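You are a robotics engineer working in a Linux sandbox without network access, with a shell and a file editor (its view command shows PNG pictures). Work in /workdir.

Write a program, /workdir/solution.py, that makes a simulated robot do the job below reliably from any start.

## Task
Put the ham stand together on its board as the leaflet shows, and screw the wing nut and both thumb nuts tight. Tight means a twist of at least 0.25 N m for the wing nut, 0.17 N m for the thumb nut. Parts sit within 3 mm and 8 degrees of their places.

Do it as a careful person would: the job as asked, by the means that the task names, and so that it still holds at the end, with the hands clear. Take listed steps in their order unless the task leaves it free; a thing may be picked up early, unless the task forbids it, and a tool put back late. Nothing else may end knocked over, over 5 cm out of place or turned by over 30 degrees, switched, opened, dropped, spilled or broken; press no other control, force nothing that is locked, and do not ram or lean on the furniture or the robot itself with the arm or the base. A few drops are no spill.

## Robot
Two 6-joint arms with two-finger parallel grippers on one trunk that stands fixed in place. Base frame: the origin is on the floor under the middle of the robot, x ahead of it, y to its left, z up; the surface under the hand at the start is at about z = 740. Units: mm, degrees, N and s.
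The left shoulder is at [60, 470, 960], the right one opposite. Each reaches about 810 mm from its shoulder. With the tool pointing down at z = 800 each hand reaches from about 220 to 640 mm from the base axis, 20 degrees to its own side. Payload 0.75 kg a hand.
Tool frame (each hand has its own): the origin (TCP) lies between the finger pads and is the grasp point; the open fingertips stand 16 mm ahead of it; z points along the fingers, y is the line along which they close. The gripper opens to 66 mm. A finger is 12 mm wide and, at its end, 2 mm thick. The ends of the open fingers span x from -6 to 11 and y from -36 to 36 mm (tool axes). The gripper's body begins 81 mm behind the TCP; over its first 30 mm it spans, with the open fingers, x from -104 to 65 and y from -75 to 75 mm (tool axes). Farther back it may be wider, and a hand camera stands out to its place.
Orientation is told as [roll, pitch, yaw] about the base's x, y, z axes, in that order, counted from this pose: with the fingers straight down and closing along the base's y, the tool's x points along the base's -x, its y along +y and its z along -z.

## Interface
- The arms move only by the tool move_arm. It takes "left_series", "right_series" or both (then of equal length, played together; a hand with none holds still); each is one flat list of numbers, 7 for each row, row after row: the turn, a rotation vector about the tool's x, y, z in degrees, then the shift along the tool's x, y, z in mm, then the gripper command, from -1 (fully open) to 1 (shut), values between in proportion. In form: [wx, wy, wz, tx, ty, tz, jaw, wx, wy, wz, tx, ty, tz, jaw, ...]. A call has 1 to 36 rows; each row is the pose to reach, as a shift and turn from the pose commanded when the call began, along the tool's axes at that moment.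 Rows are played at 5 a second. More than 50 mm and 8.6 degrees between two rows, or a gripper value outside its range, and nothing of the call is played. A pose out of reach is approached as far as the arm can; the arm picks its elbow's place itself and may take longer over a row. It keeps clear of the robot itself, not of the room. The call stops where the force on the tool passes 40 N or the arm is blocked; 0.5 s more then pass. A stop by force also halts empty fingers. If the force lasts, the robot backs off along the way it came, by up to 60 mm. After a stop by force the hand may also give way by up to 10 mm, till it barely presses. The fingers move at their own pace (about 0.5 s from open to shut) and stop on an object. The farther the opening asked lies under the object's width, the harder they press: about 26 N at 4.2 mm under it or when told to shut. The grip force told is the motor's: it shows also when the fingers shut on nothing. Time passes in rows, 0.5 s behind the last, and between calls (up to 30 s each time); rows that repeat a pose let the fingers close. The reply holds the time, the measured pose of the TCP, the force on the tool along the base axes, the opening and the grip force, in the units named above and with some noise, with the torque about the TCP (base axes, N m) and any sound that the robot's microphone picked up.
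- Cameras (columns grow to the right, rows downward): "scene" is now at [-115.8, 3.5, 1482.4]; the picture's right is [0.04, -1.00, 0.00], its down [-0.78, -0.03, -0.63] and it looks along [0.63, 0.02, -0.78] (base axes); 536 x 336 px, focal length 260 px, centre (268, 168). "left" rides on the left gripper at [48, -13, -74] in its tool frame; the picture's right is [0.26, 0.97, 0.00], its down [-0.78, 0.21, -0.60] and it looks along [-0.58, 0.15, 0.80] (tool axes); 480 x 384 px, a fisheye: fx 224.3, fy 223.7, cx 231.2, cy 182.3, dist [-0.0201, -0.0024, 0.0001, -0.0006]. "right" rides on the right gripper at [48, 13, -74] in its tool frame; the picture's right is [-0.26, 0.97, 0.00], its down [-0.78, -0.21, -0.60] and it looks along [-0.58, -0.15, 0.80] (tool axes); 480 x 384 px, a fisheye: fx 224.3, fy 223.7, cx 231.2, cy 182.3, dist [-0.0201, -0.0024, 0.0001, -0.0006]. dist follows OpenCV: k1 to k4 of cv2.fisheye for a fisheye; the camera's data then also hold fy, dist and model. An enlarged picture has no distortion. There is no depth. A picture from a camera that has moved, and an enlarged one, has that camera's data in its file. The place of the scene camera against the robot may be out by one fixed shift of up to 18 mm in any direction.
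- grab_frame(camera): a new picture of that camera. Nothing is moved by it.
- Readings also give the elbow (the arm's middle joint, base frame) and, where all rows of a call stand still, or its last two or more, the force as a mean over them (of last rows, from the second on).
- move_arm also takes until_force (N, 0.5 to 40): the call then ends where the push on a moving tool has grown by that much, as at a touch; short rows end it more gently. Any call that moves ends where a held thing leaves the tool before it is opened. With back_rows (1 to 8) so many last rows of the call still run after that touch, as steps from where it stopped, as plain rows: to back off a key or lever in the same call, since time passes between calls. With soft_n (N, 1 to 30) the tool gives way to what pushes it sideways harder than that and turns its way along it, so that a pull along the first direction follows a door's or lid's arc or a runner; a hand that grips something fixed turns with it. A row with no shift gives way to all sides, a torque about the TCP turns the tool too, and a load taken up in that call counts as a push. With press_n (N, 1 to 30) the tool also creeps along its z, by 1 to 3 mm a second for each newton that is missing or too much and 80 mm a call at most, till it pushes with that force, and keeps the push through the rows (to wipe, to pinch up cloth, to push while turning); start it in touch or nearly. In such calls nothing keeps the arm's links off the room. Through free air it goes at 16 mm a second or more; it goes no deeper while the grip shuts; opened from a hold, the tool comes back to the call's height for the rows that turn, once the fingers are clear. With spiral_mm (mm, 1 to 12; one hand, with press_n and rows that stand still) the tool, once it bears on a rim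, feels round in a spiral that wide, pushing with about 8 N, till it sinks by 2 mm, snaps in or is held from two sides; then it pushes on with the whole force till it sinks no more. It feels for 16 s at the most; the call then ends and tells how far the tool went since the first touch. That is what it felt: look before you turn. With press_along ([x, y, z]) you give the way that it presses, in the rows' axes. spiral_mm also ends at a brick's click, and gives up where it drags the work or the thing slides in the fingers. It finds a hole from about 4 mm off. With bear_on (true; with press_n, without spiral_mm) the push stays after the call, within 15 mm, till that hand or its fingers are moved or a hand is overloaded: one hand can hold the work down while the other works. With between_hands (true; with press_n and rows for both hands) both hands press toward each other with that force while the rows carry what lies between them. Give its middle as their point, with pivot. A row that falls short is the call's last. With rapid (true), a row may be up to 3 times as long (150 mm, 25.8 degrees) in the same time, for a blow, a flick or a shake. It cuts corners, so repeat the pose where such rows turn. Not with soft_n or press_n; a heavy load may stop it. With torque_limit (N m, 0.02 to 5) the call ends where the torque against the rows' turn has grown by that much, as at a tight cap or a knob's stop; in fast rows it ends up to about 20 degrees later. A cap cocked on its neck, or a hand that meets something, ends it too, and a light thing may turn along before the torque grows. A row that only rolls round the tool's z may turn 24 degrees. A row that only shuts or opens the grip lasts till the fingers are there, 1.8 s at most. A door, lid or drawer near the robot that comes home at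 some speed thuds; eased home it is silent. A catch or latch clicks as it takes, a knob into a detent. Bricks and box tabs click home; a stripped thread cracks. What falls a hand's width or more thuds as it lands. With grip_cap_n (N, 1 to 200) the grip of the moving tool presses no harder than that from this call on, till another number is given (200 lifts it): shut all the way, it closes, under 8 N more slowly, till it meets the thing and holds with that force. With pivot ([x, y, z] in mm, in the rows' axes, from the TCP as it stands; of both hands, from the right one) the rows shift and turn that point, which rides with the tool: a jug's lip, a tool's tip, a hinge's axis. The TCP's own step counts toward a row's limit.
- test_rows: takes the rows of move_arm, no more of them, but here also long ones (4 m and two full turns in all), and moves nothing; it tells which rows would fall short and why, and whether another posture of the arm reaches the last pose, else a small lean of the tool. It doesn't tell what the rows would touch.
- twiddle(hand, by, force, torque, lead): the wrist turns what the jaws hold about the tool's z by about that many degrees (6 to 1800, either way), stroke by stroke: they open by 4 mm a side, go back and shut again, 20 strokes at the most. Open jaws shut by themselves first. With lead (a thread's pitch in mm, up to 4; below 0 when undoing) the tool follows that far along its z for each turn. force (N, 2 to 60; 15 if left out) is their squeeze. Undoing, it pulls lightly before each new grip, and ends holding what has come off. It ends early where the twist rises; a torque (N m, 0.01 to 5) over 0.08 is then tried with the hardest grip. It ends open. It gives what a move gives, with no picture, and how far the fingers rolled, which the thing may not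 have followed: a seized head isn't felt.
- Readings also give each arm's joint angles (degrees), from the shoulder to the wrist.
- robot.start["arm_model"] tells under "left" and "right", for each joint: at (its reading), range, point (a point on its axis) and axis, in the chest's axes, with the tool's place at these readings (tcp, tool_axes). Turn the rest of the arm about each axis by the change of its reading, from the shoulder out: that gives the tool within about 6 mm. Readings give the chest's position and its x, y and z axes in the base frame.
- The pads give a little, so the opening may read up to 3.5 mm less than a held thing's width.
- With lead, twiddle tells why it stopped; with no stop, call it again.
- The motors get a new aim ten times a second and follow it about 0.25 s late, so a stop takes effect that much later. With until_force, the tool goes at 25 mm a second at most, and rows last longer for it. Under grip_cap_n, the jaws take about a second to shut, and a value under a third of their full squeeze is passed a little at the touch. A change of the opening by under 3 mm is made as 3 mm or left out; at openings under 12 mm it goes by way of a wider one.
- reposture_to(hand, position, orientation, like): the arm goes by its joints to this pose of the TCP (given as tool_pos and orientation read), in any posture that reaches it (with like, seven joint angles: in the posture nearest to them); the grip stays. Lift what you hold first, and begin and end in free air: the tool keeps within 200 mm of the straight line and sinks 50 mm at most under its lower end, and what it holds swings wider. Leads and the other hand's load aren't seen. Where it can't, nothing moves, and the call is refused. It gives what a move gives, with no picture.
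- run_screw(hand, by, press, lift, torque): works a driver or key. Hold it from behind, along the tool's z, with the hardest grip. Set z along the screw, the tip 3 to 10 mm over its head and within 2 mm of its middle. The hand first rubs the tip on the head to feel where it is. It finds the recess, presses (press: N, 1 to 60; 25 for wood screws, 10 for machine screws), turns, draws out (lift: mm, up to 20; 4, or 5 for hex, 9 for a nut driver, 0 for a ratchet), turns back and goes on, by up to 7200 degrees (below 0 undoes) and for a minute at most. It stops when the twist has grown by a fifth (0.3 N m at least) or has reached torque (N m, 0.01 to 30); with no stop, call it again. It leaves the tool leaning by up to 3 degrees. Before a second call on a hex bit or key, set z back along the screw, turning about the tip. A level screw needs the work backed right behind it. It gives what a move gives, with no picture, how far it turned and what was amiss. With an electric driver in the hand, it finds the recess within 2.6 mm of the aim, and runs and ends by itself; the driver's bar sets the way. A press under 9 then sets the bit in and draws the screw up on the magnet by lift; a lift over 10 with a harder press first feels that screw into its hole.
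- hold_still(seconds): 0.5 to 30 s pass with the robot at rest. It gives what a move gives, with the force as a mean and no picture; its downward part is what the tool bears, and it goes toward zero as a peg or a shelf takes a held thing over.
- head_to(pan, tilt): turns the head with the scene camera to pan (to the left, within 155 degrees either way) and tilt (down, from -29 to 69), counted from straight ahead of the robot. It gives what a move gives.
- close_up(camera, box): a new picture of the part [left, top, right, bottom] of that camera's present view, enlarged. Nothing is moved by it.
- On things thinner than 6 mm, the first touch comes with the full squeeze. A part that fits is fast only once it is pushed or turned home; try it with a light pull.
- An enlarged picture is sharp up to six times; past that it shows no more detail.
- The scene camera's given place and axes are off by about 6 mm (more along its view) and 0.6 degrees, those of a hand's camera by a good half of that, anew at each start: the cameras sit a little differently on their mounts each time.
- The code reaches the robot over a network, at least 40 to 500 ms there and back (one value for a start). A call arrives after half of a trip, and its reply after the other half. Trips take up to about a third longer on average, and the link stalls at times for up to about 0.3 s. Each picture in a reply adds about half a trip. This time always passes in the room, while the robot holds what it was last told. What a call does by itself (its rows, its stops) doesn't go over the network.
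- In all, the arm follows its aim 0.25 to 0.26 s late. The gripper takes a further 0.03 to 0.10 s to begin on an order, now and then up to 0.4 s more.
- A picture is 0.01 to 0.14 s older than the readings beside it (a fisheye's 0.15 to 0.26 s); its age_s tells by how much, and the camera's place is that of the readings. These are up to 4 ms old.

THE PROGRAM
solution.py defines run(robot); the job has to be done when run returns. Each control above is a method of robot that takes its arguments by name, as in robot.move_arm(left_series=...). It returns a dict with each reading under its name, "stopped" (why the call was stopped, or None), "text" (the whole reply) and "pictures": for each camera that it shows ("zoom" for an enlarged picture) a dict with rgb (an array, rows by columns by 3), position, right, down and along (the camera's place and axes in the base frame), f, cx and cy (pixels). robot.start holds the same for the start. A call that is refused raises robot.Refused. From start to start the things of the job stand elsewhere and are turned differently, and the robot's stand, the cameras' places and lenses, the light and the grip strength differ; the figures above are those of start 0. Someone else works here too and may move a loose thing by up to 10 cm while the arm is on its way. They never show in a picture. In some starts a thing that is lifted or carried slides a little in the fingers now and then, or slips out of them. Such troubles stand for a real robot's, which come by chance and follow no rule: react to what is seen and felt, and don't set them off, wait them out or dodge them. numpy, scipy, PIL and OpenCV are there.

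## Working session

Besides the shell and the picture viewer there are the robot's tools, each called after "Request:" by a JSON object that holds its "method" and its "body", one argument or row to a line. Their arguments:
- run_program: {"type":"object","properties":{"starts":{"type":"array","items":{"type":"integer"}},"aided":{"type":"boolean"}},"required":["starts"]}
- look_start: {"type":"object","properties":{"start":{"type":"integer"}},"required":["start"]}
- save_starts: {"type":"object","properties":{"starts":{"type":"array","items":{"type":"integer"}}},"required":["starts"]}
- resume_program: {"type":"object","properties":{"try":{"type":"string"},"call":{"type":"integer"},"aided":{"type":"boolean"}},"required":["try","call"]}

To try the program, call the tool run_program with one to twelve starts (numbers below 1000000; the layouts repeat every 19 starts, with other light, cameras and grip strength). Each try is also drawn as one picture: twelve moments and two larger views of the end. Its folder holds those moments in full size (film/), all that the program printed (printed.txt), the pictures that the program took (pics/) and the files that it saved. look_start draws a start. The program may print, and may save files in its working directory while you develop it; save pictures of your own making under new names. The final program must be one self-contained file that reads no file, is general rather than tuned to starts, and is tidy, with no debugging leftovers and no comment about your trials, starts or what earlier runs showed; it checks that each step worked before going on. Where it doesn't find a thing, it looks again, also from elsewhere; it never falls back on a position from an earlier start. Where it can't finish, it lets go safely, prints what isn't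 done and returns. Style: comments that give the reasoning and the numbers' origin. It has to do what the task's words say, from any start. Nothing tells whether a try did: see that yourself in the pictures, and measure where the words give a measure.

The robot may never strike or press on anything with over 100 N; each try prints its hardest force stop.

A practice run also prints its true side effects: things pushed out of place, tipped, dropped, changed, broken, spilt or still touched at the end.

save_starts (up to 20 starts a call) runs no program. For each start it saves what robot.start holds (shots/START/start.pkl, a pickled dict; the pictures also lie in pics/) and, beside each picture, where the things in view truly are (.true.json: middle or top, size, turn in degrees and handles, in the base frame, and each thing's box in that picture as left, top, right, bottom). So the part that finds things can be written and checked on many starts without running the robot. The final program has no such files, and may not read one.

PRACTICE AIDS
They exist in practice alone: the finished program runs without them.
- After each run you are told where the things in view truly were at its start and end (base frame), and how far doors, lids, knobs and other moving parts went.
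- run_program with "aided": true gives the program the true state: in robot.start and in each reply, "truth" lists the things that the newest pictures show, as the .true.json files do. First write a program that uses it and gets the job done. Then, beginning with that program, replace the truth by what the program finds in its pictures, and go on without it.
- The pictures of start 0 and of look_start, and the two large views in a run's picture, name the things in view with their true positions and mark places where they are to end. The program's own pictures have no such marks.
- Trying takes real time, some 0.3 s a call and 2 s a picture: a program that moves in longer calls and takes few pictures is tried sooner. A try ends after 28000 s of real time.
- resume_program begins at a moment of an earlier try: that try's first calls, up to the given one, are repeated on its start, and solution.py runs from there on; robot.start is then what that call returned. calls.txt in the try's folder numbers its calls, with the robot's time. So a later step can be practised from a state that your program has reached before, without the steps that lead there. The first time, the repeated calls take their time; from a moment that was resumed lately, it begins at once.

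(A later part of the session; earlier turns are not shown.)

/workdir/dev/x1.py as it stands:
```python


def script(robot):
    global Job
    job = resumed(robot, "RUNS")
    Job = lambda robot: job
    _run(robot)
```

```bash
cd /workdir/dev; sed -n 260,500p i_job.py; cat z_dev.py script.py build.py res.sh
```

```text
            raise Trouble("the stand is out of sight")

    def height(self, thing):
        """How far a part is over its place."""
        return (inv(self.layout.seat_pose(thing)) @ thing.T)[2, 3]

    def tool_for(self, thing, height):
        return self.layout.seat_pose(thing) @ pose(UP * height) @ inv(thing.value)

    def line_up(self, hand):
        """Bring the held part to rest 3 mm over its pins, true to well under their taper."""
        thing = hand.held
        seat = self.layout.seats[thing]
        for attempt in range(7):
            self.watch(hand)
            miss = hand.miss(self.tool_for(thing, seat.entry + 3))
            note("line up", thing.name, (inv(self.layout.seat_pose(thing)) @ thing.T)[:3, 3] - UP * seat.entry, "miss", round(miss, 2), "doubt", thing.doubt(seat.base, thing.T[:3, 3]), level=2)  # DEV
            if miss < 0.7 + 0.1 * attempt:
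                return
            hand.arrive(self.tool_for(thing, seat.entry + 3), HOVER - 3, tolerance=0.5)

    def bring(self, hand):
        """Carry the held part over its seat."""
        thing = hand.held
        seat = self.layout.seats[thing]
        if thing.kind in THREADS:       # wound back, for a whole first stroke
            seat.T = seat.T @ flat(yaw=joint_angles(hand.shoulder, self.tool_for(thing, seat.entry))[5] + WRIST_SWING * DEG)
        if thing.kind in (ARM, BAR):    # these hide their seats from the hand's camera: look from beside first
            self.travel(hand, self.tool_for(thing, seat.entry + HOVER + 10) @ pose((0, -60 * hand.sign, 0)))
            self.watch(hand)
        self.travel(hand, self.tool_for(thing, seat.entry + HOVER))

    def slide_on(self, hand):
        thing = hand.held
        seat = self.layout.seats[thing]
        for _ in range(4):
            self.line_up(hand)
            hand.sink(self.height(thing) - seat.entry + 8, 3.0)
            note("entered", thing.name, (inv(self.layout.seat_pose(thing)) @ thing.T)[:3, 3], "of", seat.entry, level=2)  # DEV
            if self.height(thing) < seat.entry - 3.5:
                break
            hand.lift(HOVER)
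        else:
            raise Trouble(f"the {thing.name} doesn't go on")
        if self.height(thing) > 22:
            hand.glide(self.tool_for(thing, 16), 8.0)
            note("lowered", thing.name, (inv(self.layout.seat_pose(thing)) @ thing.T)[:3, 3], level=2)  # DEV
            self.watch(hand)
            hand.anchor()
            hand.glide(self.tool_for(thing, 6), 4.0)
        self.touch_down(hand, max(0.0, self.height(thing)))
        self.watch(hand)
        off = inv(self.layout.seat_pose(thing)) @ thing.T  # DEV
        note("down", thing.name, off[:3, 3].round(2), (rotvec(off) / DEG).round(2), level=2)  # DEV

    def fit(self, hand):
        thing = hand.held
        self.bring(hand)
        self.slide_on(hand)
        if thing.kind in THREADS:       # half a turn under the push takes the thread
            hand.roll(180, torque_limit=0.15)
            self.slack = thing
        self.let_go(hand, self.layout.seats[thing].base)
        self.stand.append(thing)
        self.see_stand(self.eyes.zoom(hand, self.eyes.outline(thing), 35))
        self.see_stand(self.eyes.zoom(self.eyes, self.eyes.outline(thing), 35))
        off = inv(self.table.board.T @ self.layout.seats[thing].T) @ thing.T  # DEV
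        note("fitted", thing.name, off[:3, 3].round(2), (rotvec(off) / DEG).round(2))  # DEV

    # --- Screwing the nuts down ---
    def turning_pose(self, hand, nut):
        """The tool on the nut's axis and wound back, the fingertips 4.5 mm over the nut's seat.
        From there the pads reach the nut all the way down. The wings lie between the fingers."""
        seat = self.layout.seat_pose(nut)
        T = seat @ flat(z=4.5 + FINGERTIP, yaw=yaw_of(inv(seat) @ nut.T)) @ pose(R=DOWN)
        wound = joint_angles(hand.shoulder, T)[5] + WRIST_SWING * DEG
        return T @ flat(yaw=-wound + (wound % nut.kind.period if nut.kind.period else 0))

    def wind_back(self, hand, nut):
        """Open the jaws, turn them back, and bring them true to the nut as it is seen."""
        hand.grip(THREADS[nut.kind].opening)
        hand.roll((hand.joints_for(self.turning_pose(hand, nut))[5] - hand.q[5]) / DEG)
        if not self.look_at_stand(hand, nut.middle, 55):
            raise Trouble(f"the {nut.name} is out of sight")
        goal = self.turning_pose(hand, nut)
        note("wound", (inv(self.layout.seat_pose(nut)) @ nut.T)[:3, 3], "hand", hand.T[:3, 3] - goal[:3, 3], gap(hand.T, goal)[1], level=2)  # DEV
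        if gap(hand.T, goal)[1] > 6:
            hand.roll((hand.joints_for(goal)[5] - hand.q[5]) / DEG)
        if gap(hand.T, goal)[0] > 2.5:
            hand.arrive(goal, 6, tolerance=1.2)
            hand.relax()
        else:   # the rolling shakes the joints loose, so they follow even a small change of aim
            hand.play([shifted(hand.aim, 0.6 * (goal[:3, 3] - hand.T[:3, 3]))])

    def stroke(self, hand, nut, pace, torque):
        """Turn the nut until the wrist is at its end or the twist has grown by torque; True on the latter."""
        hand.grip(0)
        start = hand.q[5]
        reply = hand.roll(min(WRIST_SWING - start / DEG, 30 * pace), pace, torque_limit=torque)
        turned = hand.q[5] - start
        nut.value = nut.value @ flat(z=-THREADS[nut.kind].pitch * turned / (2 * np.pi), yaw=-turned)
        nut.loosen(spread(0.2, 0.4, 0.2, 12 * bool(nut.kind.period)))
        if reply["stopped"]:
            hand.relax()
        return "torque" in (reply["stopped"] or "")

    def tighten(self, nut):
        hand, thread, rise = self.layout.nearest_hand(nut.T), THREADS[nut.kind], nut.kind.height + 15
        hand.opening = thread.opening
        self.travel(hand, shifted(self.turning_pose(hand, nut), UP * rise))
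        self.look_at_stand(hand, nut.middle, 55)
        hand.arrive(self.turning_pose(hand, nut), rise, tolerance=1.2)
        hand.relax()
        snug = False
        for _ in range(30):
            self.wind_back(hand, nut)
            if snug and self.height(nut) < 2:
                if self.stroke(hand, nut, 3.0, thread.torque):
                    break
            else:
                snug = self.stroke(hand, nut, 23.0, 0.12)
        else:
            raise Trouble(f"the {nut.name} doesn't get tight")
        self.slack = None
        hand.grip(thread.opening)
        hand.lift(rise)
        self.look_at_stand(hand, nut.middle, 55)

    # --- The order of work ---
    @property
    def waiting(self):
        return [t for t in self.layout.seats if t not in self.stand]

    def advance(self):
        """Do the next thing that is to be done."""
        if not self.oriented:
            return self.get_bearings()
        for hand in self.hands:
            if hand.held:
                return self.fit(hand) if hand.transfer.to_seat else self.set_down(hand)
        if self.slack:
            return self.tighten(self.slack)
        for thing in self.waiting:      # what isn't found could be in the way
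            if not thing.found and (thing is self.waiting[0] or thing not in self.sought):
                self.sought.add(thing)
                return self.search(thing)
        if self.layout.way:
            return self.move_board()
        # Once the yoke is up, an arm can hardly reach across the stand: the last parts are passed over before.
        for thing in self.waiting if self.waiting[0] is self.table.yoke else self.waiting[:1]:
            transfer = thing.found and thing not in self.ready and self.plan_detour(thing)
            if transfer:
                self.hops[thing] += 1
                return self.fetch(thing, transfer)
        thing = self.waiting[0]
        transfer = self.layout.plan_step(thing, thing.T)
        if transfer is None:
            self.ready.clear()
            raise Trouble(f"no hand can take the {thing.name} to its place")
        transfer.to_seat = True
        self.fetch(thing, transfer)

    def move_board(self):
        layout = self.layout
        for thing in self.waiting:
            if thing.found and layout.is_swept(thing, thing.T):
                transfer = layout.plan_move(thing, layout.spots(thing, [layout.nearest_hand(thing.T)]))
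                return self.fetch(thing, transfer) if transfer else layout.plan_board(fixed=thing)
        self.drag_board()

    def plan_detour(self, thing):
        """A Transfer to a handier place, if the part can't well go to its seat from where it lies."""
        layout = self.layout
        step = None if layout.is_on_board(thing) else layout.plan_step(thing, thing.T)
        if (step is None or step.cost > AWKWARD + 3) and self.hops[thing] < 6:
            hop = layout.plan_hop(thing)
            if hop and (step is None or hop.cost < step.cost - 2):
                return hop
        if step:
            self.ready.add(thing)
        return None

    def recover(self):
        """After a trouble: ease off, get clear, and see how things stand."""
        for hand in self.hands:
            hand.relax()
            if hand.held and hand.width < hand.transfer.grip.width - 6:     # it has slipped out
                hand.held.put(hand.held.T, np.zeros(6))
                hand.held.found, hand.held = False, None
            if hand.held:
                hand.transfer.troubles += 1
                if hand.transfer.troubles > 1 and hand.held.kind is not YOKE:   # begin anew with a fresh grip
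                    hand.transfer.reverse()
            elif hand.opening == 0:
                hand.grip(hand.width + 14)
            if hand.T[2, 3] < 1060:
                hand.lift(30)
        if self.oriented:
            self.take_stock()

    def withdraw(self):
        """Put back what a hand still holds, and take both hands away."""
        for hand in self.hands:
            for _ in range(3):
                try:
                    if hand.held:
                        hand.transfer.reverse()
                        self.set_down(hand)
                    self.park(hand)
                    break
                except (Trouble, self.robot.Refused):
                    hand.anchor()

    def report(self):
        self.look_at_stand(self.eyes, carry(self.table.board.T, (0, 0, 120)), 230)
        faults = [f"the {thing.name} isn't on the stand" for thing in self.waiting]
        faults += [f"the {self.slack.name} isn't tight"] if self.slack else []
        print("Not done: " + "; ".join(faults) if faults else "The ham stand is put together and its nuts are tight.")


def run(robot):
    job = Job(robot)
    troubles, troubled = 0, False
    while (job.waiting or job.slack) and troubles < 12:
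        try:
            if troubled:
                job.recover()
            troubled = False
            job.advance()
            progress(job)  # DEV
        except (Trouble, robot.Refused) as trouble:
            print("Trouble:", trouble)
            note("TROUBLE", trouble, traceback.extract_tb(trouble.__traceback__)[2:6] and [f.name for f in traceback.extract_tb(trouble.__traceback__)[2:6]])  # DEV
            troubles, troubled = troubles + 1, True
    job.withdraw()
    job.report()


# ======================= development harness (not in the final program) =======================
import pickle, time, traceback, glob, os, types
np.set_printoptions(precision=2, suppress=True, linewidth=200)
STATE = types.SimpleNamespace(calls=0, time=0.0, n=0, t0=time.time(), robot=None, reply=None, base=0)


def note(*args, level=1):
    text = " ".join(f"{a:.2f}" if isinstance(a, (float, np.floating)) else str(a) for a in args)
    with open("log.txt", "a") as f:
        f.write(f"{STATE.calls:4d} {STATE.time:6.1f} {time.time() - STATE.t0:5.0f} {'  ' * level}{text}\n")
    if level == 0:
        print(text)


def record(eyes, view, things, sightings, support, was, before):
    STATE.n += 1
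    source = next((h.side for h in eyes.hands if h.camera is view.camera), "scene")
    im = np.clip(view.rgb, 0, 255).astype(np.uint8)[..., ::-1].copy()
    im = cv2.resize(im, None, fx=1.5, fy=1.5, interpolation=cv2.INTER_CUBIC)
    for s in sightings:
        s.linearise()
        for (u, v), k in zip(s.uv, s.matched):
            cv2.circle(im, (int(((u + .5) * 1.5 - .5) * 16), int(((v + .5) * 1.5 - .5) * 16)), 16, (255, 255, 0) if k > .5 else (255, 0, 255), -1, cv2.LINE_AA, 4)
    cv2.putText(im, f"{STATE.n} {source} {things[0].name} {support:.2f}", (5, 20), 0, .7, (255, 255, 255), 2)
    cv2.imwrite(f"v{STATE.n:03d}.jpg", im, [cv2.IMWRITE_JPEG_QUALITY, 85])
    after = eyes.belief.save()
    rel = lambda: [inv(view.camera.T) @ t.T for t in things]
    b = rel(); eyes.belief.restore(before); a = rel(); eyes.belief.restore(after)
    note(f"v{STATE.n}", source, f"{support:.2f}", " ".join(f"{s.thing.name}:{len(s.points)}:{s.support:.2f}" for s in sightings),
         "moved", np.array(gap(a[0], b[0])), level=3)


class Logged:
    def __init__(self, robot):
        self._robot, self.start, self.Refused = robot, robot.start, robot.Refused

    def __getattr__(self, name):
        def call(**kw):
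            r = getattr(self._robot, name)(**kw)
            STATE.calls += 1
            if "time" in r:
                STATE.time, STATE.reply = r["time"], r
            if r.get("truth"):
                STATE.truth = r["truth"]
            if r.get("stopped"):
                note("STOPPED", name, r["stopped"])
            return r
        return call


def _globals():
    g = {}
    for k, v in globals().items():
        if isinstance(v, (type, Kind)) and (not k.startswith("_") or k == "_Job") and (isinstance(v, Kind) or v.__module__ == _Job.__module__):
            g[k.lstrip("_")] = v
            if isinstance(v, Kind):
                g[k + ".shape"] = v.shape
    return g


def checkpoint(name, obj):
    ids = {id(v): k for k, v in _globals().items()}

    class P(pickle.Pickler):
        def persistent_id(self, o):
            return "robot" if isinstance(o, Logged) else ids.get(id(o))

        def reducer_override(self, o):
            if type(o).__name__ in ids.values() and not isinstance(o, type):
                d = dict(o.__dict__)
                if isinstance(o, View):
                    d["responses"], d["rgb"] = {}, None
                return object.__new__, (type(o),), d
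            return NotImplemented
    with open(f"ck_{name}.pkl", "wb") as f:
        P(f).dump((STATE.calls, obj))
    note("checkpoint", name, STATE.calls)


def restore(path, robot):
    g = _globals()

    class U(pickle.Unpickler):
        def persistent_load(self, k):
            return robot if k == "robot" else g[k]
    STATE.calls, obj = U(open(path, "rb")).load()
    return obj


def truth(job):
    """True poses of the parts in the board's axes (aided runs)."""
    r = job.robot.grab_frame(camera="scene")
    ts = r.get("truth") or []
    b = next((t for t in ts if "board" in t["name"]), None)
    if b:
        B = flat(*b["centre"][:2], TABLE_Z, b["yaw"] * DEG)
        note("TRUTH board", b["centre"], b["yaw"])
        for t in ts:
            p = carry(inv(B), t["centre"])
            if t is not b and abs(p[1]) < 75 and abs(p[0]) < 220:
                note("TRUTH", t["name"], p.round(1), round(wrap(t.get("yaw", 0) - b["yaw"], 180), 1), {k: v for k, v in t.items() if k not in ("name", "centre", "yaw", "box", "size", "top")})


_run, _Job = run, Job


def progress(job):
    n = len(job.stand), job.slack, job.oriented
    if n != getattr(STATE, "seen", None):
        STATE.seen = n
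        truth(job); checkpoint(f"s{len(job.stand)}{'a' if job.slack else ''}", job)


def run(robot):
    robot = STATE.robot = Logged(robot)
    try:
        script(robot)
    except Exception:
        note(traceback.format_exc()); print(' | '.join(l.strip() for l in traceback.format_exc().splitlines() if 'File' in l or ':' in l)[-400:])
    note("end", STATE.calls, "calls", STATE.time, "s", round(time.time() - STATE.t0), "real", level=0)


def resumed(robot, name):
    """The checkpoint of that name whose readings match the robot's."""
    best = None
    for path in glob.glob(f"/workdir/runs/{name}"):
        job = restore(path, robot)
        d = sum(norm(h.reading[:3, 3] - robot.start[h.side + "_tool_pos"]) for h in job.hands)
        if best is None or d < best[0]: best = d, path
    note("resumed", best)
    STATE.job = restore(best[1], robot)
    return STATE.job


def script(robot):
    _run(robot)
import sys,glob,re
mode=sys.argv[1] if len(sys.argv)>1 else 'dev'
s=''.join(open(f).read() for f in sorted(glob.glob('/workdir/dev/[a-k]_*.py')))
if mode=='final':
    s=''.join(l for l in s.splitlines(True) if not l.rstrip().endswith('# DEV'))
else:
    s+=open('/workdir/dev/z_dev.py').read()+open(sys.argv[2] if len(sys.argv)>2 else '/workdir/dev/script.py').read()
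compile(s,'solution.py','exec')
open('/workdir/solution.py','w').write(s);print(mode,len(s.splitlines()),'lines')
#!/bin/bash
# res.sh 'run-glob/ck_name.pkl' : dev build that resumes from that checkpoint
sed "s#RUNS#$1#" /workdir/dev/x1.py > /tmp/x1.py; python3 /workdir/dev/build.py dev /tmp/x1.py
```

```bash
cd /workdir; ls runs | tail -30; cat dev/lg.sh dev/tr.sh dev/mv.py; W=170 dev/lg.sh 023_start51 'fetch upright' | head -70
```

```text
011_start35
011_start36
011_start37
012_start0
013_start0
013_start1
014_start0
014_start3
015_start0
015_start3
016_start3
017_start0
017_start3
018_start0
018_start3
018_start5
018_start8
019_start8
020_start8
021_start8
022_start8
023_start38
023_start39
023_start40
023_start42
023_start45
023_start50
023_start51
023_start52
024_start51
#!/bin/bash
# lg.sh run from-pattern [exclude] : compact log
awk -v p="$2" 'f||$0~p{f=1;print}' /workdir/runs/$1/log.txt | grep -E '^ *[0-9]+ +[0-9.]+ +[0-9]+ ' | grep -Ev "${3:-@@@}" | sed -E "s/^ *([0-9]+) +[0-9.]+ +[0-9]+ +/\1 /; s/\[ +/[/g; s/ +/ /g; s/ \]/]/g; s/'(name|centre|yaw|tilt|foot_top_z)': //g; s/\.0([],])/\1/g; s/ None$//" | cut -c1-${W:-150}
#!/bin/bash
# tr.sh run n before after [exclude]: log around the n-th TROUBLE
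W=${W:-160} /workdir/dev/lg.sh $1 '^ ' "${5:-in hand|TRUTH|checkpoint}" | sed -E 's/STOPPED move_arm stopped in/ST/; s/; the commanded.*//; s/ moved / m/' > /tmp/lg.txt
n=$(grep -n TROUBLE /tmp/lg.txt | sed -n "$2p" | cut -d: -f1); sed -n "$((n-$3)),$((n+$4))p" /tmp/lg.txt
# mv.py height run:n,n,n run:n,n ... -> /tmp/m.jpg, one row per argument
import sys,cv2,numpy as np
H=int(sys.argv[1]);r=[]
for a in sys.argv[2:]:
    run,ns=a.split(':');ims=[cv2.imread(f'/workdir/runs/{run}/v{int(n):03d}.jpg') for n in ns.split(',')]
    r.append(np.hstack([cv2.resize(i,(int(i.shape[1]*H/i.shape[0]),H),interpolation=cv2.INTER_AREA) for i in ims]))
W=max(x.shape[1] for x in r);cv2.imwrite('/tmp/m.jpg',np.vstack([np.pad(x,((0,0),(0,W-x.shape[1]),(0,0))) for x in r]),[1,92])
143 fetch upright left lean 0 w 40 cost 0.80 [480. 379. 746.] to [300. 117. 769.]
143 travel left [480. 382. 952.] via 0 18
145 v56 left 0.93 upright:509:0.93 moved [2.55 0.48]
146 arrive left [-2.1 1.4 0.8] 0.35
147 arrive left [0.2 -0.6 -0.1] 0.43
148 v57 left 0.95 upright:530:0.95 moved [0.59 0.05]
149 arrive left [1.4 0.1 0.4] 0.31
150 arrive left [0.7 1. 0.6] 0.53
151 arrive left [-0. -0.6 0.5] 0.20
152 v58 left 0.92 upright:452:0.92 moved [0.73 0.09]
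152 grasp upright miss [-1.03 0.02 -0.15] 0.29
153 width 39.50 of 40
155 v59 left 0.95 upright:463:0.95 moved [0.45 0.28]
155 in hand [2.2 -0.3 123.2] 39.50
155 travel left [300. 114. 1082.] via 1 18
158 v60 left 0.93 upright:168:0.93 moved [1.74 0.12]
158 in hand [2.3 -0.2 124.9] 39.50
158 v61 left 0.80 board:16:0.80 moved [0.07 0.04]
159 v62 scene 0.93 board:183:0.91 dish:100:0.91 upright:141:0.98 moved [0.19 0.04]
159 line up upright [-2.42 0.89 11.71] miss 6.04 doubt 0.86
160 arrive left [0.4 -1.2 -1.2] 0.53
161 arrive left [0.9 0.2 -1.2] 0.29
162 arrive left [0.4 -0.3 -0.8] 0.21
163 arrive left [0.2 -0.1 0.5] 0.15
164 v63 left 0.96 upright:166:0.96 moved [0.45 0.06]
164 in hand [2.4 0. 125.4] 39.50
164 v64 left 0.80 board:16:0.80 moved [0.48 0.07]
165 v65 scene 0.94 board:164:0.91 dish:94:0.95 upright:146:0.98 moved [0.08 0.01]
165 line up upright [-0.39 0.07 2.92] miss 0.42 doubt 0.81
166 entered upright [0.43 1.16 170.73] of 178
167 lowered upright [2.33 1.11 19.28]
168 v66 left 0.45 upright:160:0.45 moved [3.25 1.27]
168 v67 left 0.53 upright:143:0.53 moved [8.09 2.11]
168 TROUBLE the upright isn't in the hand as it should be ['fit', 'slide_on', 'watch', 'check_load']
171 travel left [250. 560. 1100.] via 1 15
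180 v68 scene 0.13 board:376:0.13 moved [0.12 0.66]
180 v69 scene 0.26 board:373:0.26 moved [4.81 0.88]
181 v70 scene 1.00 tray:65:1.00 moved [0.67 0.11]
182 v71 scene 0.38 tray:70:0.38 moved [0.17 0.03]
182 v72 scene 0.66 tray:69:0.66 moved [15.73 13.95]
183 v73 scene 0.13 arm:170:0.13 moved [0.14 0.03]
183 v74 scene 0.34 arm:171:0.34 moved [14.16 13.88]
184 v75 scene 0.87 yoke:180:0.87 moved [0.31 0.07]
185 v76 scene 0.95 clamp bar:99:0.95 moved [0.53 0.65]
186 v77 scene 0.11 wing nut:76:0.11 moved [0.11 0.04]
186 v78 scene 0.12 wing nut:78:0.12 moved [1.48 1.77]
187 v79 scene 0.83 thumb nut:52:0.83 moved [0.59 0.07]
188 v80 scene 0.83 thumb nut:50:0.83 moved [5.11 0.13]
188 find board 0.79
188 found board True [397. 193. 740.]
188 find arm 0.95
188 found arm True [416. 534. 740.]
188 find wing nut 0.77
188 found wing nut True [484. 509. 740.]
188 travel left [437. 351. 1085.] via 2 18
190 v81 left 0.27 upright:166:0.27 moved [1.51 0.64]
190 v82 left 0.68 upright:183:0.68 moved [20.23 10.08]
190 in hand [-13.8 -11.6 127.4] 41.00
190 v83 left 0.85 board:33:0.85 moved [1.46 0.18]
191 v84 scene 0.63 board:133:0.82 dish:30:0.59 upright:125:0.44 moved [0.22 0.04]
191 line up upright [13.47 -16.53 5.51] miss 23.42 doubt 0.94
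192 arrive left [0.2 -0.1 -1.1] 0.23
193 arrive left [0.6 0.1 0.8] 0.19
194 arrive left [-0.2 0.7 0.3] 0.29
195 arrive left [0.1 -0.9 -1.7] 0.20
196 v85 left 0.59 upright:178:0.59 moved [0.71 0.7]
196 in hand [-13.6 -12.6 126.9] 41.00
196 v86 left 0.58 board:29:0.56 cradle:31:0.60 moved [0.65 0.27]
197 v87 scene 0.65 board:139:0.83 dish:29:0.61 upright:125:0.46 moved [0.1 0.03]
197 line up upright [0.92 -0.69 2.26] miss 1.32 doubt 0.93
```

```bash
cd /workdir; cat dev/x2.py; W=170 dev/lg.sh 024_start51 'fetch upright' 'v[0-9]' | head -70
```

```text
def script(robot):
    job = resumed(robot, "023_start5[12]/ck_s3.pkl")
    def slide_on(hand):
        thing = hand.held; seat = job.layout.seats[thing]
        job.line_up(hand)
        hand.sink(job.height(thing) - seat.entry + 8, 3.0)
        for h in (140, 110, 90, 80, 72, 64, 56, 48, 40, 32, 24, 16):
            r = hand.glide(job.tool_for(thing, h), 8.0)
            off = inv(job.layout.seat_pose(thing)) @ thing.T
            v0 = thing.value
            view = job.eyes.zoom(hand, job.eyes.outline(thing), 25)
            job.eyes.insist(view, [thing], lambda far: thing.loosen(np.r_[1, 1, 12 if far else 3, .02, .02, .02]))
            note("step", h, off[:3, 3], rotvec(off) / DEG, "F", r[hand.side + "_ft_force"], "M", r[hand.side + "_wrist_torque"], "slid", (inv(v0) @ thing.value)[:3, 3], r[hand.side + "_finger_force"], hand.width, r["text"][-80:] if "sound" in r["text"] else "")
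        raise SystemError
    job.slide_on = slide_on
    job.advance(); job.advance()
143 fetch upright left lean 0 w 40 cost 0.80 [480. 379. 746.] to [300. 117. 769.]
143 travel left [480. 382. 952.] via 0 18
146 arrive left [-1.4 1.2 0.9] 0.17
148 arrive left [0.6 1.6 0.7] 0.37
149 arrive left [0.4 0.6 0.7] 0.12
150 arrive left [-0.1 -0.1 0.4] 0.25
151 grasp upright miss [-0.5 0.22 -0.66] 0.20
152 width 39.90 of 40
154 in hand [2.9 0.4 122.6] 39.90
154 travel left [300. 114. 1081.] via 1 18
157 in hand [2.6 0.4 124.3] 39.90
158 line up upright [-1.24 -1.26 9.46] miss 4.40 doubt 0.87
159 arrive left [1. 0.5 -1.] 0.36
160 arrive left [0.3 -0.3 -0.4] 0.27
161 in hand [2.6 0.5 124.7] 39.90
162 line up upright [-0.38 0.24 2.25] miss 0.70 doubt 0.80
165 step 140 [-1.1 1.52 140.4] [0.28 -0.1 0.08] F [4.6, -7.2, 1.3] M [0.06, 0.14, 0.02] slid [0.08 -0.2 -0.33] 28.10 39.90 
167 step 110 [-0.69 1.39 111.28] [0.21 -0. -0.26] F [1, -0.5, 0.8] M [0.05, 0.04, 0.07] slid [0.08 0.04 -0.] 28.50 39.90 
169 step 90 [0.16 1.52 91.9] [0.32 -0.23 0.04] F [0.3, -0.3, 1] M [0.06, 0.07, -0.1] slid [-0.07 -0.02 0.01] 28.30 39.90 
171 step 80 [0.5 1.31 82.33] [0.32 -0.28 0.07] F [0, 0.1, 2.3] M [0.1, 0.1, -0.07] slid [-0.07 0. -0.02] 28.10 39.90 
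173 step 72 [0.33 0.42 73.62] [0.15 -0.24 0.04] F [0.8, -1.1, 1] M [0.1, 0.01, 0.07] slid [0.02 0.08 0.08] 28.20 39.90 
175 step 64 [0.72 0.29 64.29] [0.04 -0.12 -0.18] F [-0.7, 0.5, 1.4] M [-0.01, -0.1, 0.08] slid [-0.15 -0.09 -0.02] 28.00 39.90 
177 step 56 [0.41 -0.16 56.69] [0.1 -0.26 -0.16] F [1.6, -1.5, 1.2] M [0.11, 0, -0.09] slid [-0.09 0. -0.06] 27.90 39.90 
179 step 48 [0.82 0.3 49.73] [0.11 -0.3 -0.15] F [0.9, -0.3, 1.8] M [0.16, 0.06, -0.02] slid [0.12 -0.02 0.14] 27.60 39.90 
181 step 40 [0.88 0.53 41.95] [0.14 -0.23 -0.09] F [1.8, 0.6, 1.3] M [0.16, 0, -0.07] slid [-0.23 -0.2 -0.11] 28.10 39.90 
183 step 32 [0.79 0.75 34.02] [0.05 -0.11 0.21] F [0.5, 0.1, 1.2] M [0.19, 0.07, -0.09] slid [-0.24 -0.24 -0.] 28.30 39.90 
185 step 24 [0.55 0.84 25.32] [0.16 -0.19 0.18] F [0.1, -0.2, 1.7] M [0.11, 0.04, 0.02] slid [-0.05 -0.24 -0.01] 28.30 39.90 
187 step 16 [0.37 0.68 18.21] [0.09 -0.26 0.06] F [1.4, 0.8, 2] M [0.12, 0.02, 0] slid [-0.02 -0.17 -0.01] 28.10 39.90 
187 Traceback (most recent call last):
187 end 187 calls 324.10 s 348 real
```

```bash
cd /workdir; for r in runs/018* runs/023*; do echo "== $r"; grep -E "left the tool|fetch " $r/log.txt | sed -E 's/ +/ /g' | awk '/fetch/{f=$5" "$6; n++} /left the tool/{print n, f, $1, substr($0,index($0,"STOPPED"),150)}'; done; for r in runs/023*; do echo "== $r"; awk '/fetch /{name=$5; first=""} /in hand/{ s=$0; sub(/.*in hand/,"",s); gsub(/[\[\]]/," ",s); split(s,a," "); if(first==""){first=1; printf "\n%s %s: ", $1, name}; printf "(%.0f %.0f %.0f)", a[1],a[2],a[3]}' $r/log.txt | cut -c1-150 | head -13; done
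```

```text
== runs/018_start0
== runs/018_start3
== runs/018_start5
== runs/018_start8
1 thumb nut 41 STOPPED move_arm stopped in row 6 (right hand): the held thing left the tool; the commanded pose is now the measured one
1 thumb nut 41  41 87.7 130 TROUBLE stopped in row 6 (right hand): the held thing left the tool; the commanded pose is now the measured one
== runs/023_start38
17 thumb nut 1558 STOPPED move_arm stopped in row 3 (left hand): the held thing left the tool; the commanded pose is now the measured one
17 thumb nut 1742 STOPPED move_arm stopped in row 3 (left hand): the held thing left the tool; the commanded pose is now the measured one
17 thumb nut 2593 STOPPED move_arm stopped in row 3 (left hand): the held thing left the tool; the commanded pose is now the measured one
17 thumb nut 3048 STOPPED move_arm stopped in row 3 (left hand): the held thing left the tool; the commanded pose is now the measured one
17 thumb nut 3124 STOPPED move_arm stopped in row 3 (left hand): the held thing left the tool; the commanded pose is now the measured one
17 thumb nut 3294 STOPPED move_arm stopped in row 4 (left hand): the held thing left the tool; the commanded pose is now the measured one
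== runs/023_start39
14 thumb nut 886 STOPPED move_arm stopped in row 3 (left hand): the held thing left the tool; the commanded pose is now the measured one
14 thumb nut 951 STOPPED move_arm stopped in row 3 (left hand): the held thing left the tool; the commanded pose is now the measured one
14 thumb nut 1169 STOPPED move_arm stopped in row 3 (left hand): the held thing left the tool; the commanded pose is now the measured one
14 thumb nut 1270 STOPPED move_arm stopped in row 3 (left hand): the held thing left the tool; the commanded pose is now the measured one
14 thumb nut 1366 STOPPED move_arm stopped in row 2 (left hand): the held thing left the tool; the commanded pose is now the measured one
14 thumb nut 1366 1366 2170.2 3154 TROUBLE stopped in row 2 (left hand): the held thing left the tool; the commanded pose is now the measured one ['tighten', 'stroke', 
14 thumb nut 1409 STOPPED move_arm stopped in row 3 (left hand): the held thing left the tool; the commanded pose is now the measured one
14 thumb nut 1527 STOPPED move_arm stopped in row 3 (left hand): the held thing left the tool; the commanded pose is now the measured one
14 thumb nut 1572 STOPPED move_arm stopped in row 3 (left hand): the held thing left the tool; the commanded pose is now the measured one
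14 thumb nut 1588 STOPPED move_arm stopped in row 3 (left hand): the held thing left the tool; the commanded pose is now the measured one
14 thumb nut 1628 STOPPED move_arm stopped in row 3 (left hand): the held thing left the tool; the commanded pose is now the measured one
14 thumb nut 1718 STOPPED move_arm stopped in row 3 (left hand): the held thing left the tool; the commanded pose is now the measured one
14 thumb nut 1751 STOPPED move_arm stopped in row 3 (left hand): the held thing left the tool; the commanded pose is now the measured one
14 thumb nut 1777 STOPPED move_arm stopped in row 3 (left hand): the held thing left the tool; the commanded pose is now the measured one
14 thumb nut 1792 STOPPED move_arm stopped in row 3 (left hand): the held thing left the tool; the commanded pose is now the measured one
14 thumb nut 1808 STOPPED move_arm stopped in row 3 (left hand): the held thing left the tool; the commanded pose is now the measured one
14 thumb nut 2034 STOPPED move_arm stopped in row 3 (left hand): the held thing left the tool; the commanded pose is now the measured one
14 thumb nut 2050 STOPPED move_arm stopped in row 3 (left hand): the held thing left the tool; the commanded pose is now the measured one
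14 thumb nut 2110 STOPPED move_arm stopped in row 3 (left hand): the held thing left the tool; the commanded pose is now the measured one
14 thumb nut 2150 STOPPED move_arm stopped in row 3 (left hand): the held thing left the tool; the commanded pose is now the measured one
14 thumb nut 2247 STOPPED move_arm stopped in row 3 (left hand): the held thing left the tool; the commanded pose is now the measured one
15 thumb nut 3734 STOPPED move_arm stopped in row 1 (left hand): the held thing left the tool; the commanded pose is now the measured one
15 thumb nut 3734 3734 5142.7 7465 TROUBLE stopped in row 1 (left hand): the held thing left the tool; the commanded pose is now the measured one ['tighten', 'stroke', 
15 thumb nut 3735 STOPPED move_arm stopped in row 1 (left hand): the held thing left the tool; the commanded pose is now the measured one
== runs/023_start40
== runs/023_start42
== runs/023_start45
14 thumb nut 1639 STOPPED move_arm stopped in row 4 (left hand): the held thing left the tool; the commanded pose is now the measured one
14 thumb nut 1741 STOPPED move_arm stopped in row 4 (left hand): the held thing left the tool; the commanded pose is now the measured one
14 thumb nut 1901 STOPPED move_arm stopped in row 4 (left hand): the held thing left the tool; the commanded pose is now the measured one
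14 thumb nut 1919 STOPPED move_arm stopped in row 4 (left hand): the held thing left the tool; the commanded pose is now the measured one
14 thumb nut 1936 STOPPED move_arm stopped in row 4 (left hand): the held thing left the tool; the commanded pose is now the measured one
14 thumb nut 2089 STOPPED move_arm stopped in row 3 (left hand): the held thing left the tool; the commanded pose is now the measured one
14 thumb nut 2107 STOPPED move_arm stopped in row 4 (left hand): the held thing left the tool; the commanded pose is now the measured one
14 thumb nut 2183 STOPPED move_arm stopped in row 3 (left hand): the held thing left the tool; the commanded pose is now the measured one
14 thumb nut 2239 STOPPED move_arm stopped in row 3 (left hand): the held thing left the tool; the commanded pose is now the measured one
14 thumb nut 2311 STOPPED move_arm stopped in row 4 (left hand): the held thing left the tool; the commanded pose is now the measured one
14 thumb nut 2329 STOPPED move_arm stopped in row 4 (left hand): the held thing left the tool; the commanded pose is now the measured one
14 thumb nut 3227 STOPPED move_arm stopped in row 3 (left hand): the held thing left the tool; the commanded pose is now the measured one
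14 thumb nut 3268 STOPPED move_arm stopped in row 3 (left hand): the held thing left the tool; the commanded pose is now the measured one
14 thumb nut 3900 STOPPED move_arm stopped in row 6 (left hand): the held thing left the tool; the commanded pose is now the measured one
== runs/023_start50
== runs/023_start51
== runs/023_start52
  54 STOPPED move_arm stopped in row 12 (left hand): the held thing left the tool; the commanded pose is now the measured one
4 upright left 272 STOPPED move_arm stopped in row 26 (left hand): the held thing left the tool; the commanded pose is now the measured one
4 upright left 272  272 506.9 867 TROUBLE stopped in row 26 (left hand): the held thing left the tool; the commanded pose is now the measured one ['take_stock', 'park', 
== runs/023_start38

45 clamp: (4 0 17)(4 0 17)
98 cradle: (32 0 25)(32 0 25)(32 -0 25)(32 -0 25)
164 dish: (3 0 25)(3 0 26)(3 0 26)(3 0 26)(3 0 26)(3 0 26)(3 0 26)(3 0 26)(3 0 26)(3 0 26)(3 0 26)(3 0 26)(3 0 26)(3 0 26)
275 upright: (4 0 121)(3 0 121)(3 0 121)(3 0 121)(3 0 121)(3 1 121)(4 1 121)
329 arm: (3 0 19)(3 0 19)(3 0 19)(3 0 19)(3 0 19)(3 0 19)(3 0 19)(3 0 19)
379 wing: (4 -0 21)(4 -0 21)(4 0 22)(3 0 21)
501 clamp: (3 0 17)(3 0 17)
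546 clamp: (4 0 17)(4 0 17)
567 thumb: (-2 -0 19)(-2 -0 19)
593 thumb: (-2 -0 16)(-2 -0 16)
617 thumb: (-1 0 18)(-1 0 18)
637 thumb: (-3 -0 18)(-3 -0 18)
== runs/023_start39

76 cradle: (-18 0 22)(-18 0 22)(-18 0 22)(-18 0 22)(-18 0 22)(-18 0 22)
118 dish: (3 0 25)(3 0 25)(3 0 25)(3 0 25)(3 0 25)(3 0 25)
159 upright: (4 1 123)(3 1 123)(3 1 123)(3 1 125)(3 1 126)(8 -3 105)(10 -3 104)
200 arm: (4 0 18)(4 0 18)(4 0 18)(4 0 18)(4 0 18)(4 0 18)
235 wing: (3 0 22)(3 0 21)(3 0 22)(3 0 20)
355 clamp: (22 -1 17)(22 -1 17)
377 clamp: (3 1 18)(3 1 20)
399 thumb: (-1 0 19)(-1 0 19)
418 thumb: (-0 -0 18)(-0 -0 19)
438 thumb: (-2 1 19)(-2 1 19)
461 thumb: (-1 -0 17)(-1 -0 17)
485 yoke: (-42 37 50)(-42 37 50)(-42 37 50)(-42 37 50)(-42 37 50)(-43 37 49)
== runs/023_start40

103 cradle: (-21 -0 20)(-21 -0 19)(-21 -0 20)(-21 -0 20)(-21 -0 20)
139 dish: (4 0 26)(4 0 26)(4 0 26)(4 0 26)
168 upright: (4 -0 123)(4 0 123)(4 0 123)(4 0 123)(5 0 123)
202 arm: (4 0 19)(4 0 19)(4 0 19)(4 0 19)(4 0 19)(4 0 19)
== runs/023_start42

79 cradle: (-20 0 18)(-20 0 20)(-20 0 20)(-20 0 20)(-20 0 20)(-20 0 20)
123 dish: (3 0 26)(3 0 26)(3 0 26)(3 0 26)
149 upright: (4 1 124)(4 1 124)(3 1 124)(1 1 124)(0 1 124)(-1 1 124)(-1 1 124)(-1 1 124)(-1 1 124)
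204 arm: (3 0 18)(3 0 18)(3 0 18)(3 0 18)(3 0 18)(3 0 18)
243 wing: (3 -0 21)(3 -0 21)(3 -0 21)(2 -0 20)
366 clamp: (22 -0 18)(22 -0 17)
386 clamp: (4 1 19)(4 1 19)
411 thumb: (-0 0 17)(-0 0 17)
431 thumb: (-0 -0 18)(0 -1 19)
452 thumb: (-1 0 18)(-1 0 18)
472 thumb: (0 -0 18)(0 -0 18)
512 yoke: (-46 35 62)
== runs/023_start45

72 cradle: (-21 0 19)(-22 0 18)(-22 0 18)(-22 0 18)(-22 0 18)
108 dish: (3 0 24)(3 0 24)(3 0 24)(3 0 24)(3 0 24)
143 upright: (4 1 124)(4 1 124)(4 1 124)(4 1 124)(4 1 124)(3 1 124)(5 1 124)
188 arm: (3 -0 18)(3 0 18)(3 0 18)(3 0 18)(3 0 18)(3 0 18)
226 wing: (1 -0 18)(1 0 18)(0 0 19)(0 0 19)(1 0 19)(0 0 13)
354 clamp: (2 -0 18)(2 -0 18)
378 clamp: (3 1 18)(3 1 18)
400 thumb: (-2 0 19)(-2 0 19)
421 thumb: (-3 -0 17)(-3 -0 17)
441 thumb: (-3 0 18)(-3 0 18)
462 thumb: (-2 -0 18)(-2 -1 18)
484 yoke: (-30 36 60)(-30 36 60)(-30 37 60)(-30 37 60)(-34 37 57)
== runs/023_start50

74 cradle: (24 0 24)(24 0 24)(24 0 24)(24 0 24)(24 0 24)(24 0 24)
118 dish: (4 0 25)(4 0 25)(4 0 25)(4 0 25)
146 upright: (4 0 122)(3 0 122)(3 0 122)(3 0 122)(4 0 122)(4 0 123)
184 arm: (4 0 18)(4 0 18)(4 0 19)(4 0 19)(4 0 19)(4 0 19)
== runs/023_start51

45 thumb: (0 0 20)(1 0 20)
95 cradle: (-20 0 19)(-20 0 19)(-20 0 19)(-20 0 19)
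123 dish: (4 0 25)(4 0 25)(4 0 25)(4 0 25)
155 upright: (2 -0 123)(2 -0 125)(2 0 125)(-14 -12 127)(-14 -13 127)(-14 -13 127)(-14 -14 126)(-14 -14 126)
== runs/023_start52

127 cradle: (-18 0 23)(-18 0 23)
146 cradle: (-14 0 27)(-14 0 27)(-14 0 27)(-14 0 27)(-14 0 27)
181 dish: (-8 0 22)(-8 0 22)(-8 0 22)(-8 0 22)(-8 0 22)(-7 0 22)
223 upright: (-106 -0 52)(-106 -0 52)(-106 0 52)(-106 0 52)(-106 0 52)(-106 0 52)(-114 0 49)
```

```bash
cd /workdir; awk '$1>=660 && $1<=900' runs/023_start39/log.txt | grep -E "roll|STOP|wound" | sed -E 's/ +/ /g; s/STOPPED move_arm stopped in/ST/; s/; the commanded.*//' | cut -d' ' -f2,5- | cut -c1-170 | head -90
```

```text
660 ST row 3 (left hand): the torque grew by the amount asked
660 roll 242 q5 -111.54 z 1021.88 F [-0.5, -1.0, 0.6] M [0.02, 0.12, -0.06] w 0.00
663 roll -10 q5 -122.43 z 1021.88 F [1.4, -1.5, -0.7] M [-0.1, -0.02, -0.08] w 38.00
664 wound [-0.4 -1.26 3.35] hand [ 0.73 -1.98 -0.34] 0.84
667 ST row 3 (left hand): the torque grew by the amount asked
667 roll 242 q5 -108.02 z 1022.32 F [0.9, -1.9, 1.4] M [0.03, 0.14, -0.07] w 0.00
670 roll -14 q5 -122.29 z 1022.53 F [-1.3, 0.8, -2.8] M [-0.04, -0.11, -0.1] w 38.00
671 wound [-0.42 -1.26 3.5 ] hand [-2.01 -3.41 0.2 ] 1.04
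676 ST row 3 (left hand): the torque grew by the amount asked
676 roll 242 q5 -112.33 z 1022.02 F [-0.4, -0.2, -0.3] M [-0.01, 0.01, -0.11] w 22.20
679 roll -10 q5 -122.29 z 1022.03 F [2.9, -1.6, 0.0] M [0.03, 0.07, -0.03] w 38.20
680 wound [-0.44 -1.15 3.6 ] hand [-0.41 -1.88 -0.27] 0.50
683 ST row 3 (left hand): the torque grew by the amount asked
683 roll 242 q5 -106.41 z 1023.15 F [-0.4, -0.9, 0.3] M [-0.04, 0.1, -0.07] w 0.00
686 roll -16 q5 -122.22 z 1023.08 F [5.3, -5.9, 2.0] M [0.03, 0.1, -0.08] w 38.00
687 wound [-0.37 -1.23 3.55] hand [-1.4 -4.66 0.68] 1.17
692 ST row 3 (left hand): the torque grew by the amount asked
692 roll 242 q5 -106.76 z 1023.49 F [0.7, -1.3, 0.2] M [0.01, 0.13, -0.04] w 22.60
695 roll -15 q5 -122.20 z 1023.54 F [2.2, -2.9, 0.7] M [0.06, 0.01, -0.05] w 37.60
696 wound [-0.67 -1.13 3.82] hand [-1.03 -2.93 1.01] 0.57
701 ST row 3 (left hand): the torque grew by the amount asked
701 roll 242 q5 -108.24 z 1022.85 F [0.6, -0.7, -0.7] M [-0.07, -0.01, -0.11] w 22.40
704 roll -14 q5 -122.13 z 1022.98 F [-1.7, 1.8, -2.4] M [-0.09, -0.01, -0.06] w 38.60
705 wound [-0.43 -1.06 3.39] hand [-0.32 -0.04 0.46] 0.75
708 ST row 3 (left hand): the torque grew by the amount asked
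708 roll 242 q5 -108.31 z 1023.56 F [0.0, 0.4, -0.2] M [-0.01, 0.01, -0.07] w 22.40
711 roll -14 q5 -122.09 z 1023.22 F [-1.2, 1.9, -2.8] M [-0.03, -0.12, -0.05] w 38.40
712 wound [-0.4 -1.09 3.39] hand [-1.38 -0.35 1.03] 1.14
715 ST row 3 (left hand): the torque grew by the amount asked
715 roll 242 q5 -107.65 z 1023.99 F [-4.4, 2.1, 0.2] M [-0.02, 0.03, -0.06] w 0.00
718 roll -14 q5 -121.81 z 1024.24 F [-0.5, -1.0, -1.3] M [-0.01, -0.11, -0.09] w 38.00
719 wound [-0.09 -1.19 3.22] hand [-0.27 -2.16 1.66] 1.98
724 ST row 3 (left hand): the torque grew by the amount asked
724 roll 242 q5 -106.23 z 1021.71 F [0.0, 1.8, -0.5] M [-0.04, 0.03, -0.28] w 22.20
727 roll -16 q5 -122.50 z 1022.69 F [3.4, -3.4, 1.4] M [0.02, 0.07, -0.07] w 38.20
728 wound [-0.28 -1.01 3.34] hand [-0.07 -2.91 -0.29] 0.38
734 ST row 4 (left hand): the torque grew by the amount asked
734 roll 243 q5 -92.71 z 1023.27 F [-1.3, -1.6, 1.5] M [-0.04, 0.02, -0.05] w 0.00
737 roll -29 q5 -121.95 z 1023.36 F [2.0, -2.2, 0.5] M [0.08, 0.0, -0.07] w 38.00
738 wound [-0.13 -1.16 3.24] hand [ 0.1 -0.6 1.69] 1.46
741 ST row 3 (left hand): the torque grew by the amount asked
741 roll 242 q5 -91.90 z 1024.68 F [-0.8, -0.9, 0.1] M [0.08, 0.1, -0.11] w 22.40
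744 roll -30 q5 -121.92 z 1024.50 F [0.0, 0.3, -1.5] M [-0.03, -0.06, -0.05] w 38.60
745 wound [-0.05 -1.31 3.12] hand [-0.97 -0.61 1.99] 1.80
748 ST row 3 (left hand): the torque grew by the amount asked
748 roll 242 q5 -92.12 z 1024.56 F [-1.8, 0.0, 0.7] M [0.0, 0.12, -0.07] w 0.00
751 roll -30 q5 -122.23 z 1024.71 F [2.5, -3.3, 0.8] M [0.01, 0.06, -0.09] w 38.00
752 wound [-0.04 -1.15 3.39] hand [-1.15 -4.72 2.07] 2.51
757 ST row 3 (left hand): the torque grew by the amount asked
757 roll 242 q5 -92.44 z 1023.85 F [-0.6, 1.4, 0.6] M [0.11, 0.01, -0.15] w 23.60
760 roll -30 q5 -122.10 z 1023.97 F [0.2, 0.6, -1.5] M [-0.08, -0.06, -0.06] w 38.40
761 wound [ 0.09 -0.87 3.23] hand [ 2.89 -0. 1.35] 0.49
766 ST row 3 (left hand): the torque grew by the amount asked
766 roll 243 q5 -91.53 z 1022.90 F [1.4, 0.2, 0.3] M [0.16, -0.01, -0.23] w 23.80
769 roll -30 q5 -122.26 z 1022.76 F [-1.8, 2.8, -2.2] M [-0.05, -0.08, -0.06] w 37.40
770 wound [ 0.18 -0.72 3.15] hand [2.95 0.73 0.05] 0.69
777 ST row 3 (left hand): the torque grew by the amount asked
777 roll 242 q5 -94.40 z 1023.28 F [-2.7, 0.7, -1.1] M [-0.08, 0.06, -0.09] w 0.00
780 roll -27 q5 -121.97 z 1023.59 F [2.9, -4.0, -0.7] M [-0.09, 0.0, -0.09] w 38.00
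781 wound [ 0.13 -1.14 3.02] hand [ 0.18 -1.06 1.2 ] 0.71
784 ST row 3 (left hand): the torque grew by the amount asked
784 roll 242 q5 -91.94 z 1023.96 F [-0.2, 0.0, -0.2] M [-0.03, 0.09, -0.07] w 22.60
787 roll -30 q5 -121.99 z 1023.91 F [3.7, -4.3, 2.0] M [0.04, 0.0, -0.09] w 37.60
788 wound [ 0.11 -1.44 3.14] hand [ 0.11 -2.33 1.46] 1.53
793 ST row 3 (left hand): the torque grew by the amount asked
793 roll 242 q5 -91.21 z 1022.76 F [0.4, 0.4, 0.2] M [0.11, 0.06, -0.18] w 23.80
796 roll -31 q5 -122.55 z 1023.25 F [1.9, -1.2, -0.7] M [-0.07, -0.05, -0.1] w 37.60
797 wound [-0.12 -1.17 3.47] hand [ 3.19 -1.04 0.47] 0.85
802 ST row 3 (left hand): the torque grew by the amount asked
802 roll 243 q5 -93.01 z 1023.71 F [-0.4, 0.9, 0.0] M [0.05, 0.05, -0.15] w 23.40
805 roll -29 q5 -122.39 z 1024.20 F [-3.0, 3.8, -2.7] M [-0.06, 0.01, -0.11] w 38.40
806 wound [-0.15 -1.16 3.54] hand [2.54 1.42 1.91] 0.60
811 ST row 3 (left hand): the torque grew by the amount asked
811 roll 243 q5 -91.37 z 1022.65 F [-2.0, 3.9, 0.4] M [0.01, -0.1, -0.25] w 23.80
814 roll -31 q5 -122.39 z 1022.75 F [1.1, 0.6, -1.3] M [-0.06, -0.01, -0.09] w 37.40
815 wound [-0.26 -1.01 3.44] hand [ 2.29 0.97 -0.03] 0.60
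818 ST row 4 (left hand): the torque grew by the amount asked
818 roll 243 q5 -91.55 z 1023.33 F [0.0, -3.4, 2.5] M [0.03, 0.11, -0.02] w 0.00
821 roll -29 q5 -122.20 z 1023.82 F [1.0, -1.2, -0.2] M [0.04, -0.02, -0.07] w 38.00
822 wound [-0.01 -1.13 3.08] hand [ 0.51 -1.28 1.14] 0.99
825 ST row 3 (left hand): the torque grew by the amount asked
825 roll 242 q5 -90.65 z 1024.06 F [-1.4, 0.7, 0.3] M [-0.02, 0.09, -0.09] w 22.60
848 roll 0 q5 -122.35 z 1023.33 F [1.4, -0.7, -0.2] M [-0.06, -0.02, -0.02] w 36.70
849 wound [ 0.04 -1.11 3.35] hand [0.36 1.2 0.28] 0.46
852 ST row 3 (left hand): the torque grew by the amount asked
852 roll 242 q5 -90.06 z 1023.82 F [1.0, -0.5, 1.4] M [0.11, 0.1, -0.22] w 23.80
855 roll -32 q5 -122.19 z 1023.65 F [2.6, -3.2, -0.5] M [-0.03, -0.05, -0.07] w 37.60
856 wound [ 0.18 -0.82 3.18] hand [ 3.93 -0.94 0.56] 0.59
862 ST row 3 (left hand): the torque grew by the amount asked
862 roll 242 q5 -93.70 z 1023.13 F [-1.8, -0.6, -0.5] M [-0.04, 0.03, -0.11] w 22.60
```

```bash
cd /workdir; ls runs/023_start51 | grep -v '^v' | head -20; sed -n '164,170p' runs/023_start51/calls.txt | cut -c1-400; ls runs/023_start51/film | head -20; python3 dev/mv.py 400 023_start51:63,66,67 023_start42:$(grep -A12 'fetch yoke' runs/023_start42/log.txt | grep -oE ' v[0-9]+' | tr -d ' v' | head -4 | paste -sd,); W=170 dev/lg.sh 023_start42 'fetch yoke' | head -30
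```

```text
calls.txt
ck_s1.pkl
ck_s2.pkl
ck_s3.pkl
film
film.png
log.txt
pics
printed.txt
solution.py
164 312.9 s close_up
165 313.2 s close_up
166 314.8 s move_arm
167 319.9 s move_arm
168 320.0 s close_up
169 321.1 s move_arm
170 322.9 s move_arm
00_0s.png
01_37s.png
02_67s.png
03_105s.png
04_141s.png
05_184s.png
06_217s.png
07_267s.png
08_330s.png
09_421s.png
10_451s.png
11_482s.png
481 fetch yoke right lean 45 w 11 cost 2.70 [429. -195. 748.] to [307. 174. 911.]
481 travel left [250. 560. 1100.] via 0 18
482 travel right [392. -200. 901.] via 0 18
484 v179 right 0.84 yoke:149:0.84 moved [1.86 1.02]
485 arrive right [-1.4 0.7 0.5] 0.29
486 v180 right 0.89 yoke:181:0.89 moved [0.49 0.23]
487 arrive right [-0.2 1.1 0.5] 0.29
488 arrive right [-0.1 1.3 -0.2] 0.13
489 arrive right [-0.4 -0.7 -0.6] 0.09
490 v181 right 0.79 yoke:144:0.79 moved [0.29 0.22]
490 grasp yoke miss [0.83 0.27 -0.25] 0.21
491 width 10.00 of 11
493 v182 right 0.36 yoke:137:0.36 moved [1.53 2.45]
493 v183 right 0.53 yoke:112:0.53 moved [12.21 1.94]
493 TROUBLE the yoke isn't in the hand as it should be ['fetch', 'check_load']
496 travel right [250. -560. 1100.] via 0 18
505 v184 scene 0.85 board:271:0.85 moved [0.8 0.03]
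506 v185 scene 0.95 tray:76:0.95 moved [0.42 0.07]
507 v186 scene 0.99 tray:62:0.99 moved [0.47 0.17]
508 v187 scene 0.89 clamp bar:56:0.89 moved [0.87 0.05]
509 v188 scene 0.76 thumb nut:58:0.76 moved [3.56 0.14]
510 v189 scene 0.75 thumb nut:57:0.75 moved [2.4 0.12]
510 travel right [271. 165. 1006.] via 0 18
512 v190 right 0.28 yoke:100:0.28 moved [0.87 1.13]
512 v191 right 0.56 yoke:88:0.56 moved [12.62 7.74]
512 in hand [-45.9 35.1 62.] 10.40
512 v192 right 0.69 board:15:0.56 arm:44:0.86 wing nut:31:0.51 moved [2.08 0.28]
513 v193 scene 0.73 board:38:0.90 upright:36:0.99 arm:182:0.93 wing nut:86:0.50 yoke:126:0.47 moved [0.18 0.03]
513 line up yoke [9.04 24.11 -6.48] miss 27.77 doubt 0.71
514 arrive right [9. -1.1 -6.3] 0.89
```

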